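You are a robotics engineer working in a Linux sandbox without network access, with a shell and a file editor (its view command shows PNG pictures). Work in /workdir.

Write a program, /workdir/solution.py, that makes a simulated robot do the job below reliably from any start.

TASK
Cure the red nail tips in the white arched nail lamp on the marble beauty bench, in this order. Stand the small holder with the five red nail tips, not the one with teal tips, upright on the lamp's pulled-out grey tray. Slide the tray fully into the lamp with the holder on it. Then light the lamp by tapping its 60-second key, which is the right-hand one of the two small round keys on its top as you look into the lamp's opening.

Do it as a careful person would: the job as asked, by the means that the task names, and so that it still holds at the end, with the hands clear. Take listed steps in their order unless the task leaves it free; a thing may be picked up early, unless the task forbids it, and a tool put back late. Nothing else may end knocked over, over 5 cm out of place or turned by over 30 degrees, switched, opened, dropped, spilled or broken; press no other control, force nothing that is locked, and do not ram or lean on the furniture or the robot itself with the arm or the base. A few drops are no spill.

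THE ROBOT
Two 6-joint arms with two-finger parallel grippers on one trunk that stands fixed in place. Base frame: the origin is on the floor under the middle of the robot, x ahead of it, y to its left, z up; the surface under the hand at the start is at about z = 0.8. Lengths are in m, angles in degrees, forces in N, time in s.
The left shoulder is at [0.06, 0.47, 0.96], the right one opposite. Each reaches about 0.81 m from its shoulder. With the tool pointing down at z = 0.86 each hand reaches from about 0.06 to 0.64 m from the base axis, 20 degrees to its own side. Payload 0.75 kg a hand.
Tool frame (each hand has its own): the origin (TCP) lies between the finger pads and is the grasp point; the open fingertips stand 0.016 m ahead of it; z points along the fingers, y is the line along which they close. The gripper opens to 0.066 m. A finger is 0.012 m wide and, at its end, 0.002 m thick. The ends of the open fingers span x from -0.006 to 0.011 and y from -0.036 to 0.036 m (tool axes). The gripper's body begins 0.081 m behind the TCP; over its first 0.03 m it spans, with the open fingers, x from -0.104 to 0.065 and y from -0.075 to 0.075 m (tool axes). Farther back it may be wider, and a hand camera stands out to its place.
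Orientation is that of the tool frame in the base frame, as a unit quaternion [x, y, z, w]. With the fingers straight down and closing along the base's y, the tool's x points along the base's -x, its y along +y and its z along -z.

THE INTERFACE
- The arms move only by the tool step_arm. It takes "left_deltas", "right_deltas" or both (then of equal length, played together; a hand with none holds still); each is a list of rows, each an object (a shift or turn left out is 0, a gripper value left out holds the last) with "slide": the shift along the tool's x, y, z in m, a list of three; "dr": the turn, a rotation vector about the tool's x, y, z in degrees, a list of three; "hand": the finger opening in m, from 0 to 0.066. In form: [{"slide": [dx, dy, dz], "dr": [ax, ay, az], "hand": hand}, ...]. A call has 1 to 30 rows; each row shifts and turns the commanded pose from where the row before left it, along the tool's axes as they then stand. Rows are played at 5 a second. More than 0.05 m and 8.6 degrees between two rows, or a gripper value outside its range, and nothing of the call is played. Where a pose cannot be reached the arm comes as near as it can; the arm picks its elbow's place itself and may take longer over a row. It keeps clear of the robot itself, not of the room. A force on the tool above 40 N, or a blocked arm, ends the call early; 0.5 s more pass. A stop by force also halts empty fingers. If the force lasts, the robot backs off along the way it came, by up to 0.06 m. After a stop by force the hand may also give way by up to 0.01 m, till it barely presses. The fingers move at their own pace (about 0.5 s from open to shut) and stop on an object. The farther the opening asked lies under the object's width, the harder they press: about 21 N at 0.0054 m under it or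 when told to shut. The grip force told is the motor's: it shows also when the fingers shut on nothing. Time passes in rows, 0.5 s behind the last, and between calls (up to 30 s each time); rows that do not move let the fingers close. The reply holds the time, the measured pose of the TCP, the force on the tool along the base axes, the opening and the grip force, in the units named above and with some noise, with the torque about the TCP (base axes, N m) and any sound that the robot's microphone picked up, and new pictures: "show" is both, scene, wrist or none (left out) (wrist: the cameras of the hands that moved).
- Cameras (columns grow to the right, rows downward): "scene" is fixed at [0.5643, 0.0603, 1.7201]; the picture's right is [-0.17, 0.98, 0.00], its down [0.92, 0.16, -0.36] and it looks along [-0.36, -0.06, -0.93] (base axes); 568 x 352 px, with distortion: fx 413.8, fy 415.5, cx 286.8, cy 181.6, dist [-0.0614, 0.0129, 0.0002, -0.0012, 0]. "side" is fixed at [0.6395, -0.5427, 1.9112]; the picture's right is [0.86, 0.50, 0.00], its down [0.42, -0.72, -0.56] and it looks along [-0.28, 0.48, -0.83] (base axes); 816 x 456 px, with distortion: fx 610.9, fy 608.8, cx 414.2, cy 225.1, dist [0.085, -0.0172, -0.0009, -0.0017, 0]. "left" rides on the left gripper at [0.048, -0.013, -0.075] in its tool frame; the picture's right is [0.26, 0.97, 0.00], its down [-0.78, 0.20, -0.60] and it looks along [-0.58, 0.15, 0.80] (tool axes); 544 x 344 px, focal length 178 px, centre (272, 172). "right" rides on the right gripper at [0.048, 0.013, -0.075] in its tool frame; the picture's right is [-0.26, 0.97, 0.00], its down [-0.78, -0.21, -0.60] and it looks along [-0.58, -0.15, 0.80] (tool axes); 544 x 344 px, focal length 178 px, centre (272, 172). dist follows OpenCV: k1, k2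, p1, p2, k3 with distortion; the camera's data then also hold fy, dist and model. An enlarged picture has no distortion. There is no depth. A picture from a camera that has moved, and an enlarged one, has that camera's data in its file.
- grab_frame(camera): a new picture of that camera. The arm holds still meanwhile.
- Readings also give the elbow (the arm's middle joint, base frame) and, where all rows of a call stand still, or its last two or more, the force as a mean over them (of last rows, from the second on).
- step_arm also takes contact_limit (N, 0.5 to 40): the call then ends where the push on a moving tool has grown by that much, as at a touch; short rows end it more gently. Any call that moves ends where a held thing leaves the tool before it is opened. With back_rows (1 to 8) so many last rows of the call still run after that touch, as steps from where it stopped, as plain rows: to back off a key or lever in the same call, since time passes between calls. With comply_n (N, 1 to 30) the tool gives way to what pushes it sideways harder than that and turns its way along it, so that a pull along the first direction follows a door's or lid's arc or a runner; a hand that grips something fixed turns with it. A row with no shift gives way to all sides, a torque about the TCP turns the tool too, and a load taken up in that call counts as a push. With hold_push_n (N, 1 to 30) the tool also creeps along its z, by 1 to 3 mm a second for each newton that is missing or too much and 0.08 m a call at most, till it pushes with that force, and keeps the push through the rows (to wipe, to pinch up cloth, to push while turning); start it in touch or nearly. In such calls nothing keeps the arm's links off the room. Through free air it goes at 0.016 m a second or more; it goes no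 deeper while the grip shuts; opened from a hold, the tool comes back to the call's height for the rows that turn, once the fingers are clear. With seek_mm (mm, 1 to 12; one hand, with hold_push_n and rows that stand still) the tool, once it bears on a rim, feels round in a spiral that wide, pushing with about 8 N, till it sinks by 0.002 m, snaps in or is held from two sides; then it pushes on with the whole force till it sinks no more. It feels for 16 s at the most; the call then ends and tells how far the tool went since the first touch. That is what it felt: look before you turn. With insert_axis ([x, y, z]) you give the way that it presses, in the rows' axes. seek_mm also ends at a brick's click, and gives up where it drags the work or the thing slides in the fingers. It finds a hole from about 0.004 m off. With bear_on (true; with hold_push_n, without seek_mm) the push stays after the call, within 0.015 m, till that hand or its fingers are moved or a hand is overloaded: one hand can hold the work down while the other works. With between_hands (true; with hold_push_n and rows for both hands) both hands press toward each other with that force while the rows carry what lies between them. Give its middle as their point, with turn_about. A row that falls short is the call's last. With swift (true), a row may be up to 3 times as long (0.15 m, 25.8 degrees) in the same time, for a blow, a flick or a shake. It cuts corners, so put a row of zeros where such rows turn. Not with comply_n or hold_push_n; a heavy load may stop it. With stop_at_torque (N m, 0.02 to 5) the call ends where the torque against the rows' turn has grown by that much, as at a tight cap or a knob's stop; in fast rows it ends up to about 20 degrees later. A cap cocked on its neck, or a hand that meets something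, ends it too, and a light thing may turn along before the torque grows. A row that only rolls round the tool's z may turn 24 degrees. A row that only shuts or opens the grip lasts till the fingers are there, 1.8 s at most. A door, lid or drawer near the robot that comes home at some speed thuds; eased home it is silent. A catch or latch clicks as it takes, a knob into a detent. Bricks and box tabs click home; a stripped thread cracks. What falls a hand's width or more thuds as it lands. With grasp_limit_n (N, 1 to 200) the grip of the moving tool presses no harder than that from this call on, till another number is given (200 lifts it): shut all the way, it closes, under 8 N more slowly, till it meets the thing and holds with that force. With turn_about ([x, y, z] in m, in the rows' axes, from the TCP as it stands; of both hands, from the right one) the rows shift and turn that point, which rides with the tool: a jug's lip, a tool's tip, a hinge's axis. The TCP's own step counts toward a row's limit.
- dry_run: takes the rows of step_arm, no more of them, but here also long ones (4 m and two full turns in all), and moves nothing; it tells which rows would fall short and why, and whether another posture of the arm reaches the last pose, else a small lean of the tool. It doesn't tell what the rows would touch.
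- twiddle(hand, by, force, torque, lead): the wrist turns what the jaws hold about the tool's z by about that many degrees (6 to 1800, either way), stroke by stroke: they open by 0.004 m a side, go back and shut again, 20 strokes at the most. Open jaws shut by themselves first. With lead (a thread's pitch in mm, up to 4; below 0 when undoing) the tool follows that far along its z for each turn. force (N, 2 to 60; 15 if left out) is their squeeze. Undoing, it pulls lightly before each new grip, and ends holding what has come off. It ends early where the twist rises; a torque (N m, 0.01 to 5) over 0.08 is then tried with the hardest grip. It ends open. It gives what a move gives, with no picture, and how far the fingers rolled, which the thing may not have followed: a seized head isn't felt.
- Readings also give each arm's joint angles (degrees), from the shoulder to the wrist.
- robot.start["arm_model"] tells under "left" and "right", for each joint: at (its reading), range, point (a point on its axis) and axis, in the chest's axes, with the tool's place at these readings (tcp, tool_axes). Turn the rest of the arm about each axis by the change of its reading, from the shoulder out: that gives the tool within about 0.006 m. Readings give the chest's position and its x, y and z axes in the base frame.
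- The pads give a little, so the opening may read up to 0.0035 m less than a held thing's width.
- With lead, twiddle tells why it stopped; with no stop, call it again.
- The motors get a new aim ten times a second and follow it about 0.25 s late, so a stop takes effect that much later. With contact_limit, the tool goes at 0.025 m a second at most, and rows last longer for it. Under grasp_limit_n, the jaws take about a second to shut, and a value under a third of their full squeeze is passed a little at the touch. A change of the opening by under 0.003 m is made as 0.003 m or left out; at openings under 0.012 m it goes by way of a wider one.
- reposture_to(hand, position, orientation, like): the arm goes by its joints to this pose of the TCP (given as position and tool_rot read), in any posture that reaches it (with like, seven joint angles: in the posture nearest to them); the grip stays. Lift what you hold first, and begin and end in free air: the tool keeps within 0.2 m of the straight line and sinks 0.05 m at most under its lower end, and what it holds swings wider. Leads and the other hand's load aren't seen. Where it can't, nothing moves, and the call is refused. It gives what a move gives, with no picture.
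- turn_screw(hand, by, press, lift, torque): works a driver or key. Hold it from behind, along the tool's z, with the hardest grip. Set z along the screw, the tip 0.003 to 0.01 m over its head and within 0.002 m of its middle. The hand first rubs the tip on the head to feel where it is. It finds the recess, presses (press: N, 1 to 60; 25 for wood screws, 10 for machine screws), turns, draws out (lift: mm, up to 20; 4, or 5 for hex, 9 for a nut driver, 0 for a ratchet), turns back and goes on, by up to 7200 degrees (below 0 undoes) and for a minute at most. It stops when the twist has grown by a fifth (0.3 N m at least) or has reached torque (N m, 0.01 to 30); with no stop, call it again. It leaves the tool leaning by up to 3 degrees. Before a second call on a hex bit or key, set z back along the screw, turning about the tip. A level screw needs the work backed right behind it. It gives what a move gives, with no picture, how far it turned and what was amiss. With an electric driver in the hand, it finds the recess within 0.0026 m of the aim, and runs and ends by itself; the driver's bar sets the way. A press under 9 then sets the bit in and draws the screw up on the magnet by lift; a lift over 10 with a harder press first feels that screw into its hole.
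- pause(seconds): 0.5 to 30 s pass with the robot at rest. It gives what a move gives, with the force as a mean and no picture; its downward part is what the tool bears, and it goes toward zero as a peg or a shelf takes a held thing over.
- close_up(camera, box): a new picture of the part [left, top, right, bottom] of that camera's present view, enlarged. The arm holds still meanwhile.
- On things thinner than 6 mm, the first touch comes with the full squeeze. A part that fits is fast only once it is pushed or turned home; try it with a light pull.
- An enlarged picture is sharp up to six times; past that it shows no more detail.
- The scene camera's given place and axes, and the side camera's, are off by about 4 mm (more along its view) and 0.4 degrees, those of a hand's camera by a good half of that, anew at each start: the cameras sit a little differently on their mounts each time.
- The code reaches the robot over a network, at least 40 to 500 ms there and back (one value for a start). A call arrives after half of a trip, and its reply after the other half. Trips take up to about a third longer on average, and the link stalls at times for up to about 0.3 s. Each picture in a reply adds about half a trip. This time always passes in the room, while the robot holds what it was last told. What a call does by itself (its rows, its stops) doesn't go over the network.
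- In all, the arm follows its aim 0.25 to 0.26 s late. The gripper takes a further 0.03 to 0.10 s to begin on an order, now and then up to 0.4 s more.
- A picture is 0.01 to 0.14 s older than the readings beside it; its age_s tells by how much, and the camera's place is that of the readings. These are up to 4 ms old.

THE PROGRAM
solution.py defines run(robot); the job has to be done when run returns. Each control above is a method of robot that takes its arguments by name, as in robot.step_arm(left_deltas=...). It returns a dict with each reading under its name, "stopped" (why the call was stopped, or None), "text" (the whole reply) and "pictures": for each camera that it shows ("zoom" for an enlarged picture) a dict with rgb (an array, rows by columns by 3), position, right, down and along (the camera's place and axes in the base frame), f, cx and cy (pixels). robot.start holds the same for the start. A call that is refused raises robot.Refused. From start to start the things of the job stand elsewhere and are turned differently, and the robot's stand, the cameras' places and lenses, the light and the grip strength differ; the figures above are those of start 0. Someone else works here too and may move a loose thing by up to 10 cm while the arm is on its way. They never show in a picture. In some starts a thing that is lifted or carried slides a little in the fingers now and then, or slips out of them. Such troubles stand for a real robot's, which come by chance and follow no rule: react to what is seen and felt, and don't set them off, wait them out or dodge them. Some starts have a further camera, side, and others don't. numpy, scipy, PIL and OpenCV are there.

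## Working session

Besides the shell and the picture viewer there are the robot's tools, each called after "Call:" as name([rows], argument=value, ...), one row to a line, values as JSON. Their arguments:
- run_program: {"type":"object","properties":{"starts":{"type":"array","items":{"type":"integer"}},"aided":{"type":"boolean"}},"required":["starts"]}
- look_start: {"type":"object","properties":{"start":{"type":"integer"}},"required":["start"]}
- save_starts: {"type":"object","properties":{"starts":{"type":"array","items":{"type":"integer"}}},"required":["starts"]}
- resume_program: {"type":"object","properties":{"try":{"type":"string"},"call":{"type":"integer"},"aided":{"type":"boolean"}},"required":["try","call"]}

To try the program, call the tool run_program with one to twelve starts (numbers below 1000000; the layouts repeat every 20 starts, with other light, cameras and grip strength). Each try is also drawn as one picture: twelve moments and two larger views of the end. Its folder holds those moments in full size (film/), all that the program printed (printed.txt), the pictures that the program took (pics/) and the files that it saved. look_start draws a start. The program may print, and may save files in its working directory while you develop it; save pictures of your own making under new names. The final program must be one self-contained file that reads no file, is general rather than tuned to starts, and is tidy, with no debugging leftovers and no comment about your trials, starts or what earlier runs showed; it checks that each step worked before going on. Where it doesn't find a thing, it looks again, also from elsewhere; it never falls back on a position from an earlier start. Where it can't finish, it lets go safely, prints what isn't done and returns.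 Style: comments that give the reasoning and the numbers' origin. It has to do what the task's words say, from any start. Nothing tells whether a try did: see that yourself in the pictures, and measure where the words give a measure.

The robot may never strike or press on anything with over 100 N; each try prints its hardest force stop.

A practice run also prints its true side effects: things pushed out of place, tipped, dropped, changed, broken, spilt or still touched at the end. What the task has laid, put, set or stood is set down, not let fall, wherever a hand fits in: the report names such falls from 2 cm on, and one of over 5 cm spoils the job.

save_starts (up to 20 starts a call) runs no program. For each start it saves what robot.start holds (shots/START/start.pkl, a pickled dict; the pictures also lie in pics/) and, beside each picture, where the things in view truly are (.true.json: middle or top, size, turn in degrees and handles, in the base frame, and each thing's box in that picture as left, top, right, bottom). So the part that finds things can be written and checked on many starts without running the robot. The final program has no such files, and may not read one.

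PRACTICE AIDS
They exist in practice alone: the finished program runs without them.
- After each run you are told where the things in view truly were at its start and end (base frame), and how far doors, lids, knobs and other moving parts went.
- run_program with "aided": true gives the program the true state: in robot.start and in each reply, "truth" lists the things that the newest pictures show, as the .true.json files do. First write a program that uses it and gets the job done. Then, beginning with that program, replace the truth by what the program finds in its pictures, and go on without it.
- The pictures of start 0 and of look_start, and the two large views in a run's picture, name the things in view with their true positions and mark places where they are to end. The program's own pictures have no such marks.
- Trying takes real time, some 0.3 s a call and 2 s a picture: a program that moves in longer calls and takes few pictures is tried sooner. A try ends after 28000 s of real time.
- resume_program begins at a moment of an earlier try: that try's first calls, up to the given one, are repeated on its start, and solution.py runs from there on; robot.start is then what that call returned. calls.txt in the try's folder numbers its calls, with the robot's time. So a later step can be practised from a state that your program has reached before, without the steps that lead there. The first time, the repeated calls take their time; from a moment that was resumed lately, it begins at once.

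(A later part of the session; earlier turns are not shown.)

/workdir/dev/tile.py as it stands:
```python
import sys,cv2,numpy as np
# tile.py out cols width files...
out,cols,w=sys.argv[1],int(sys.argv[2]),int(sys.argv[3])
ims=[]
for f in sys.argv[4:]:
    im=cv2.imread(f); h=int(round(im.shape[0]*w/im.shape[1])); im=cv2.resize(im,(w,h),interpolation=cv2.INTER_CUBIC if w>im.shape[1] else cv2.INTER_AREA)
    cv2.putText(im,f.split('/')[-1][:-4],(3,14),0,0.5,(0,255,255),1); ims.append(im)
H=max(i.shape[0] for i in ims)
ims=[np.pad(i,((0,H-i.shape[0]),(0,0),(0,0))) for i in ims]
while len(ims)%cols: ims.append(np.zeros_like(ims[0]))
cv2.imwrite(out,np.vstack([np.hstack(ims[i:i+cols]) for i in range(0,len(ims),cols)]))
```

```bash
cd /workdir && sed -n '/^PLAN/,$p' runs/010_start0/debug.txt | cut -c1-150 | grep -v 'teal seen'; python3 dev/tile.py /tmp/m.png 3 600 $(ls runs/010_start0/pics/*zoom.png | tail -4) $(grep -A0 'red seen' runs/010_start0/debug.txt | tail -1 | sed 's/.*fit#\([0-9]*\).*/\1/' | xargs printf 'runs/010_start0/fit%03d.jpg') $(ls runs/010_start0/fit*.jpg | tail -1)
```

```text
PLAN 1.83 right tilt 28 [ 4.2 -0.  20.2] 0.05 goal -105
    mv c8 r t13.3 to [288.5  -7.6 950. ] miss [-0.4  0.3 -0.8] F [-8.3, -21.7, -6.7] el 64 wr 82 gap 0.0661 
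    mv c10 r t15.6 to [328.3 -57.7 920. ] miss [ 0.  -1.2 -0.3] F [10.3, 18.5, 0.3] el 88 wr 58 gap 0.0661 
    mv c12 r t18.5 to [388.3 -77.9 920. ] miss [-0.9  1.2 -0.4] F [-14.3, -13.7, -3.4] el 81 wr 63 gap 0.0661 
  fit#5 c13 pink seen 0.99 match 0.87 [ 0.3  0.  -0.   1.4 -2.2  1.4] [-12.8   0.3  -3.9] [0. 0. 0.]
  fit#6 c13 pink seen 0.99 match 0.95 [ 0.2  0.  -0.2  1.9 -2.4  1.1] [-12.1  -2.   -3.4] [-0.1  0.1 -0.1]
  fit#7 c13 pink seen 0.50 match 0.97 [ 0.1 -0.2 -0.2  2.2 -2.   0.9] [-11.   -0.3  -3.2] [ 0.   0.1 -0.1]
    mv c15 r t24.1 to [299.7  34.  879.4] miss [-1.4  1.3 -0.5] F [4.0, 4.2, 5.7] el 59 wr 77 gap 0.0501 
    mv c16 r t25.2 to [293.1  40.7 861.7] miss [-0.4 -0.3  0.2] F [4.5, 4.6, 5.4] el 59 wr 75 gap 0.0501 
  fit#8 c17 red seen 1.00 match 1.00 [-0.6 -1.9  1.1] [ 0.1 -0.8  0. ]
    mv c18 r t26.4 to [283.2  47.7 842.8] miss [-1.9 -0.7  0.4] F [4.5, 4.5, 5.5] el 60 wr 73 gap 0.0501 
  fit#9 c19 red seen 1.00 match 1.00 [0.5 0.1 0.2] [ 0.3 -0.  -0. ]
    mv c20 r t27.4 to [280.9  50.  835.9] miss [-2.3 -0.7 -0.7] F [4.1, 4.1, 5.2] el 60 wr 71 gap 0.0501 
    mv c21 r t28.2 to [280.9  50.  835.9] miss [1.1 0.4 1.2] F [16.1, 21.2, -4.1] el 62 wr 71 gap 0.0501 
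    mv c22 r t29.8 to [273.9  57.2 816.3] miss [-0.1 -2.1  0.1] F [-5.7, -11.5, 3.9] el 61 wr 69 gap 0.0501 
    mv c23 r t30.6 to [273.9  57.2 816.3] miss [-0.9 -1.6  0.1] F [15.2, 23.1, -4.8] el 61 wr 68 gap 0.0501 
  fit#10 c24 red seen 1.00 match 0.95 [-0.5 -0.2 -0.7] [ 0.2  0.5 -0. ]
    mv c25 r t32.1 to [270.6  60.4 807.6] miss [-2.3  0.8 -1.2] F [4.4, 4.1, 5.8] el 61 wr 67 gap 0.0501 
    mv c26 r t33.0 to [269.7  61.4 805. ] miss [ 0.7 -0.9  0. ] F [3.6, 5.4, 5.4] el 62 wr 67 gap 0.0501 
  fit#11 c28 red seen 0.91 match 0.83 [-0.3 -0.3 -0.2] [-0.2  0.6 -0.3]
    mv c29 r t36.1 to [267.   62.1 843.8] miss [-0.8  1.2 -0.1] F [0.4, 0.9, -7.6] el 61 wr 71 gap 0.0311 
  fit#12 c30 red seen 0.91 match 0.75 [-0.4  0.2 -0.2] [ 0.1  0.1 -0.1]
    mv c31 r t39.3 to [401.7 -11.  844.1] miss [0.5 0.3 1.9] F [11.2, 14.0, -4.8] el 79 wr 44 gap 0.0311 
  fit#13 c32 red seen 0.91 match 0.85 [-0.3  0.  -0.5] [-0.2 -0.2  0. ]
    mv c33 r t40.7 to [401.6 -11.2 827.5] miss [-1.4  0.1 -0.4] F [2.0, 4.4, 6.2] el 81 wr 40 gap 0.0311 
  fit#14 c34 red seen 0.90 match 0.86 [ 0.2 -0.   0. ] [-0.2 -0.2 -0.1]
    mv c35 r t42.2 to [401.7 -11.  817.5] miss [-1.7  1.2 -0.7] F [2.0, 4.6, 6.1] el 81 wr 39 gap 0.0311 
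  fit#15 c36 red seen 0.92 match 0.88 [-0.1  0.1 -2.4] [ 0.7 -0.6  0.1]
    mv c37 r t43.4 to [401.7 -11.2 812.9] miss [-1.5  0.1 -2.4] F [-4.4, -4.0, 8.4] el 82 wr 39 gap 0.0311 
    mv c39 r t46.5 to [397.1 -34.3 856.4] miss [ 0.8 -1.1 -0.7] F [12.7, 14.2, -5.8] el 86 wr 42 gap 0.0479 
  fit#16 c40 red seen 1.00 match 0.95 [ 0.8 -0.7  0.6] [ 0.  -0.3  0.2]
LOAD_TRAY t 1.8 46.5 lamp [518.5  -8.3 800. ] -0.2 red [402.1 -12.7 809. ] -104.9 teal [315.2 -67.4 800. ] -90.3
    mv c41 r t48.7 to [395.3 -33.  974.2] miss [-2.3  2.4 -2.4] F [-1.8, -2.3, -9.5] el 75 wr 60 gap 0.0479 
  fit#17 c44 pink seen 1.00 match 1.00 [-1.7 -0.3 -1.9] [ 0.4  0.8 -0.2]
  fit#18 c45 red seen 1.00 match 1.00 [-1.1  0.2  0.8] [-1.2  0.3  2.8]
  fit#19 c45 red seen 1.00 match 0.63 [ 1.  -3.4 -0.1] [0.4 0.  2.8]
SURVEY t 1.8 50.5 lamp [518.3  -8.3 800. ] -0.2 red [404.5 -13.  809. ] -105.2 teal [315.2 -67.4 800. ] -90.3
PUSHPLAN left (0.024, 28, 32)
    mv c48 l t59.9 to [288.3  -7.7 950. ] miss [ 0.4 -0.2 -1.2] F [-7.6, 20.1, -5.7] el 59 wr 84 gap 0.0661 
    mv c50 l t62.3 to [328.4  42.2 920. ] miss [ 0.2 -0.4 -0.9] F [8.6, -17.5, -0.5] el 85 wr 59 gap 0.0661 
    mv c52 l t65.0 to [388.5  62.  920. ] miss [ 0.1  0.3 -1.9] F [-12.9, 13.2, -3.0] el 77 wr 65 gap 0.0661 
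  fit#22 c53 pink seen 1.00 match 0.86 [ 0.3  0.1  0.   1.7 -1.4  1.1] [-12.    0.7  -3.6] [0. 0. 0.]
  fit#23 c53 pink seen 0.98 match 0.86 [ 0.2  0.1 -0.2  2.4 -2.2  0.4] [-11.4   6.7  -3.4] [-0.1 -0.  -0.1]
  fit#24 c53 pink seen 0.50 match 0.93 [ 0.1 -0.  -0.1  2.6 -2.   0.3] [-10.5   4.9  -2.2] [-0.  -0.1 -0.1]
    mv c54 l t69.5 to [308.3  -7.7 925. ] miss [-0.9  0.3 -0.4] F [-8.8, 20.7, -4.1] el 61 wr 78 gap 0.0661 
  fit#25 c56 pink seen 1.00 match 0.94 [ 1.5 -0.6  0.2] [ 0.  0. -0.] slide -1.4
    mv c58 l t74.4 to [335.3  15.7 849.5] miss [-0.1 -0.9  0.4] F [0.5, -2.5, 5.4] el 85 wr 50 gap 0.0 
    mv c59 l t75.2 to [335.3  15.7 839.5] miss [ 1.   0.5 -0.4] F [0.0, -4.1, 5.2] el 86 wr 49 gap 0.0 
    mv c60 l t77.0 to [335.3  15.7 813.5] miss [-1.  -0.6  0.5] F [0.4, -4.1, 5.1] el 87 wr 45 gap 0.0 
    mv c61 l t77.8 to [335.3  15.7 809.5] miss [ 0.4 -0.9  1.5] F [-0.8, 2.4, 5.3] el 87 wr 45 gap 0.0 
  fit#26 c63 pink seen 1.00 match 1.00 [-1.7 -0.2 -1.8] [ 0.5  0.8 -0.2]
  fit#27 c64 red seen 1.00 match 1.00 [-1.1  0.2  0.8] [-1.2  0.3  2.8]
  fit#28 c64 red seen 1.00 match 0.63 [ 1.  -3.4 -0.2] [0.4 0.  2.8]
    mv c65 l t81.9 to [353.4  15.6 809.4] miss [ 2.8  2.8 -0.9] F [-10.8, 13.9, 3.9] el 85 wr 45 gap 0.0 
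    mv c66 l t83.5 to [368.6  15.5 809.4] miss [ 0.4  0.3 -0.3] F [-9.5, 10.2, 4.7] el 83 wr 45 gap 0.0 
    mv c67 l t85.1 to [386.2  15.5 809.3] miss [-0.3  0.5  0.7] F [-11.9, 14.6, 3.0] el 81 wr 44 gap 0.0 
  fit#29 c69 pink seen 1.00 match 1.00 [-1.6 -0.4 -2. ] [ 0.4  0.8 -0.2]
    mv c70 l t88.0 to [404.6  15.4 809.3] miss [ 0.7 -1.4  0.2] F [-12.5, 13.4, 3.7] el 79 wr 44 gap 0.0 
    mv c71 l t89.6 to [421.9  15.3 809.2] miss [-0.2  0.1  0.2] F [-12.8, 17.2, 3.0] el 75 wr 45 gap 0.0 
  fit#30 c73 pink seen 1.00 match 1.00 [-1.7 -0.3 -2. ] [ 0.4  0.8 -0.2]
    mv c74 l t92.4 to [440.2  15.3 809.2] miss [ 0.3 -0.1 -0.3] F [-13.7, 14.2, 3.3] el 72 wr 45 gap 0.0 
    mv c75 l t93.6 to [452.   15.2 809.1] miss [-0.   0.7 -0. ] F [-15.3, 16.2, 2.9] el 70 wr 45 gap 0.0 
    mv c76 l t96.2 to [461.5  15.2 809.1] miss [2.  0.6 0.3] F [-14.7, 17.1, 2.5] el 68 wr 45 gap 0.0 
    mv c77 l t97.4 to [461.5  15.2 809.1] miss [-3.8 -1.4  0.1] F [-9.2, 8.8, 3.8] el 68 wr 45 gap 0.0 
    mv c78 l t98.6 to [449.9  20.8 864.4] miss [-1.3  1.  -2.1] F [12.6, -16.9, -4.8] el 70 wr 50 gap 0.0 
    mv c79 l t100.0 to [406.7  15.2 925.3] miss [-0.8 -0.9  1.1] F [-14.6, 23.1, -4.7] el 47 wr 81 gap 0.0 
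  fit#31 c81 pink seen 0.98 match 0.82 [5.4 0.  0.7] [ 0.   0.1 -1.5] slide 115.7
    mv c82 l t103.4 to [426.1  -6.1 861. ] miss [ 1.4 -2.7  3.3] F [2.9, -4.3, 4.8] el 62 wr 59 gap 0.0655 
  fit#32 c83 red seen 1.00 match 0.96 [ 1.8 -2.  -1.5] [0.4 0.  1.2]
CLOSE_TRAY t 103.4 50.5 lamp [525.3  -9.  800.9] -1.7 red [527.  -13.5 809.6] -106.7 teal [315.2 -67.4 800. ] -90.3
    mv c84 l t105.6 to [424.6  -3.5 974.2] miss [4.3 1.  1.1] F [-12.5, 22.8, -6.0] el 47 wr 76 gap 0.0655 
  fit#33 c87 pink seen 1.00 match 1.00 [-1.8  0.4 -1.9] [ 0.5  1.1 -1.6]
SURVEY t 107.7 50.5 lamp [526.2  -7.6 800. ] -1.6 red [527.9 -12.1 808.7] -106.6 teal [315.1 -67.4 800. ] -90.3
    mv c90 r t116.4 to [505.7 -44.6 975. ] miss [0.5 0.9 1.8] F [-16.0, -13.0, -2.4] el 70 wr 44 gap 0.0661 
    mv c91 r t117.4 to [505.7 -44.6 945. ] miss [0.4 1.7 5. ] F [3.4, 3.8, 6.8] el 74 wr 39 gap 0.0661 
  fit#36 c93 pink seen 0.55 match 0.91 [-0.3  2.7  0.8] [-0.   0.1  0.2] slide 115.4
    mv c96 r t121.7 to [528.4 -20.1 926.9] miss [0.9 1.2 0.3] F [-18.2, -18.9, -3.1] el 63 wr 42 gap 0.0 
    mv c97 r t123.1 to [528.4 -20.1 912.9] miss [ 0.2 -0.1  3.3] F [6.1, 3.4, 6.2] el 63 wr 40 gap 0.0 
    mv c98 r t123.9 to [528.4 -20.1 912.9] miss [ 1.6 -1.   2.6] F [10.7, 10.5, -4.4] el 64 wr 40 gap 0.0 
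    mv c99 r t124.9 to [528.4 -20.1 908.9] miss [-0.5  0.6 -3. ] F [20.4, 18.5, -1.0] el 64 wr 40 gap 0.0 
SOUND 100 heard: click
    mv c100 r t126.4 to [528.4 -20.1 904.9] miss [-0.  -2.   0.1] F [-2.4, -1.6, 4.6] el 65 wr 38 gap 0.0 
    mv c101 r t127.7 to [528.4 -20.1 926.9] miss [-1.9 -0.2 -3.1] F [-1.9, -1.5, -8.1] el 61 wr 43 gap 0.0 
    mv c102 r t128.7 to [505.8 -41.9 945.8] miss [-1.9  1.  -3.5] F [18.5, 16.3, 1.1] el 72 wr 41 gap 0.0 
  fit#37 c104 pink seen 0.52 match 0.92 [-0.  -0.1 -0.2] [ 0.   0.  -0.2] slide 115.4
LIGHT_LAMP t 107.7 132.7 lamp [525.9  -4.9 800.6] -1.6 red [527.4  -9.4 809.3] -106.6 teal [315.1 -67.4 800. ] -90.3
```

View /tmp/m.png

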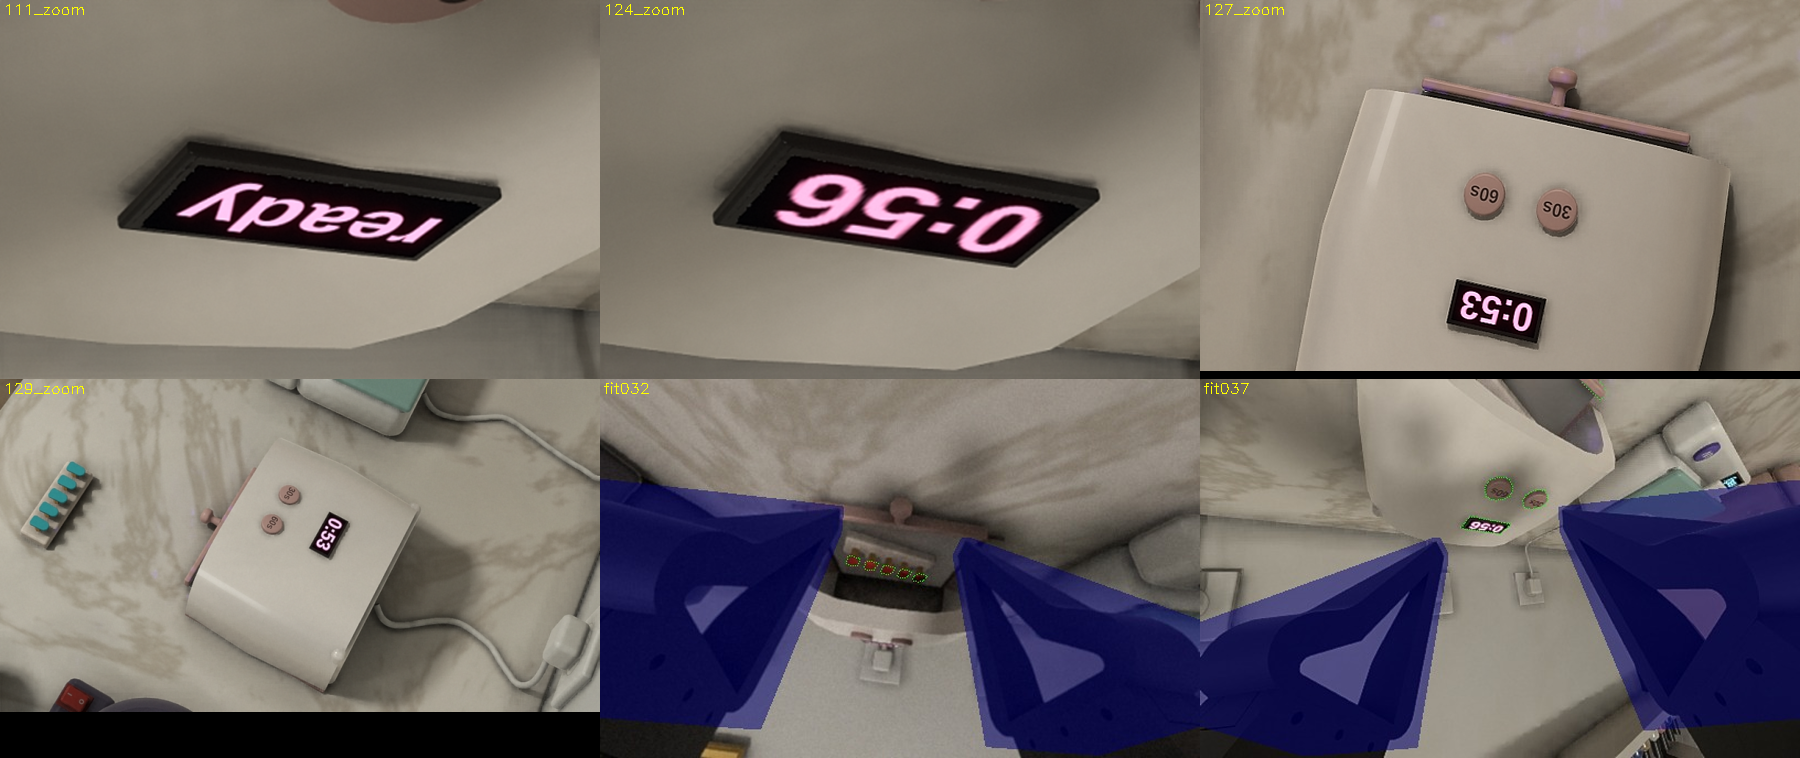

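```bash
cd /workdir && python3 - <<'E'
import cv2,numpy as np
ims=[cv2.resize(cv2.imread(f'runs/010_start0/fit0{k}.jpg')[20:220,190:350],None,fx=3.5,fy=3.5,interpolation=cv2.INTER_CUBIC) for k in (10,12,15)]
cv2.imwrite('/tmp/m.png',np.clip(np.hstack(ims)*1.3,0,255).astype(np.uint8))
E
```

```text
(no output)
```

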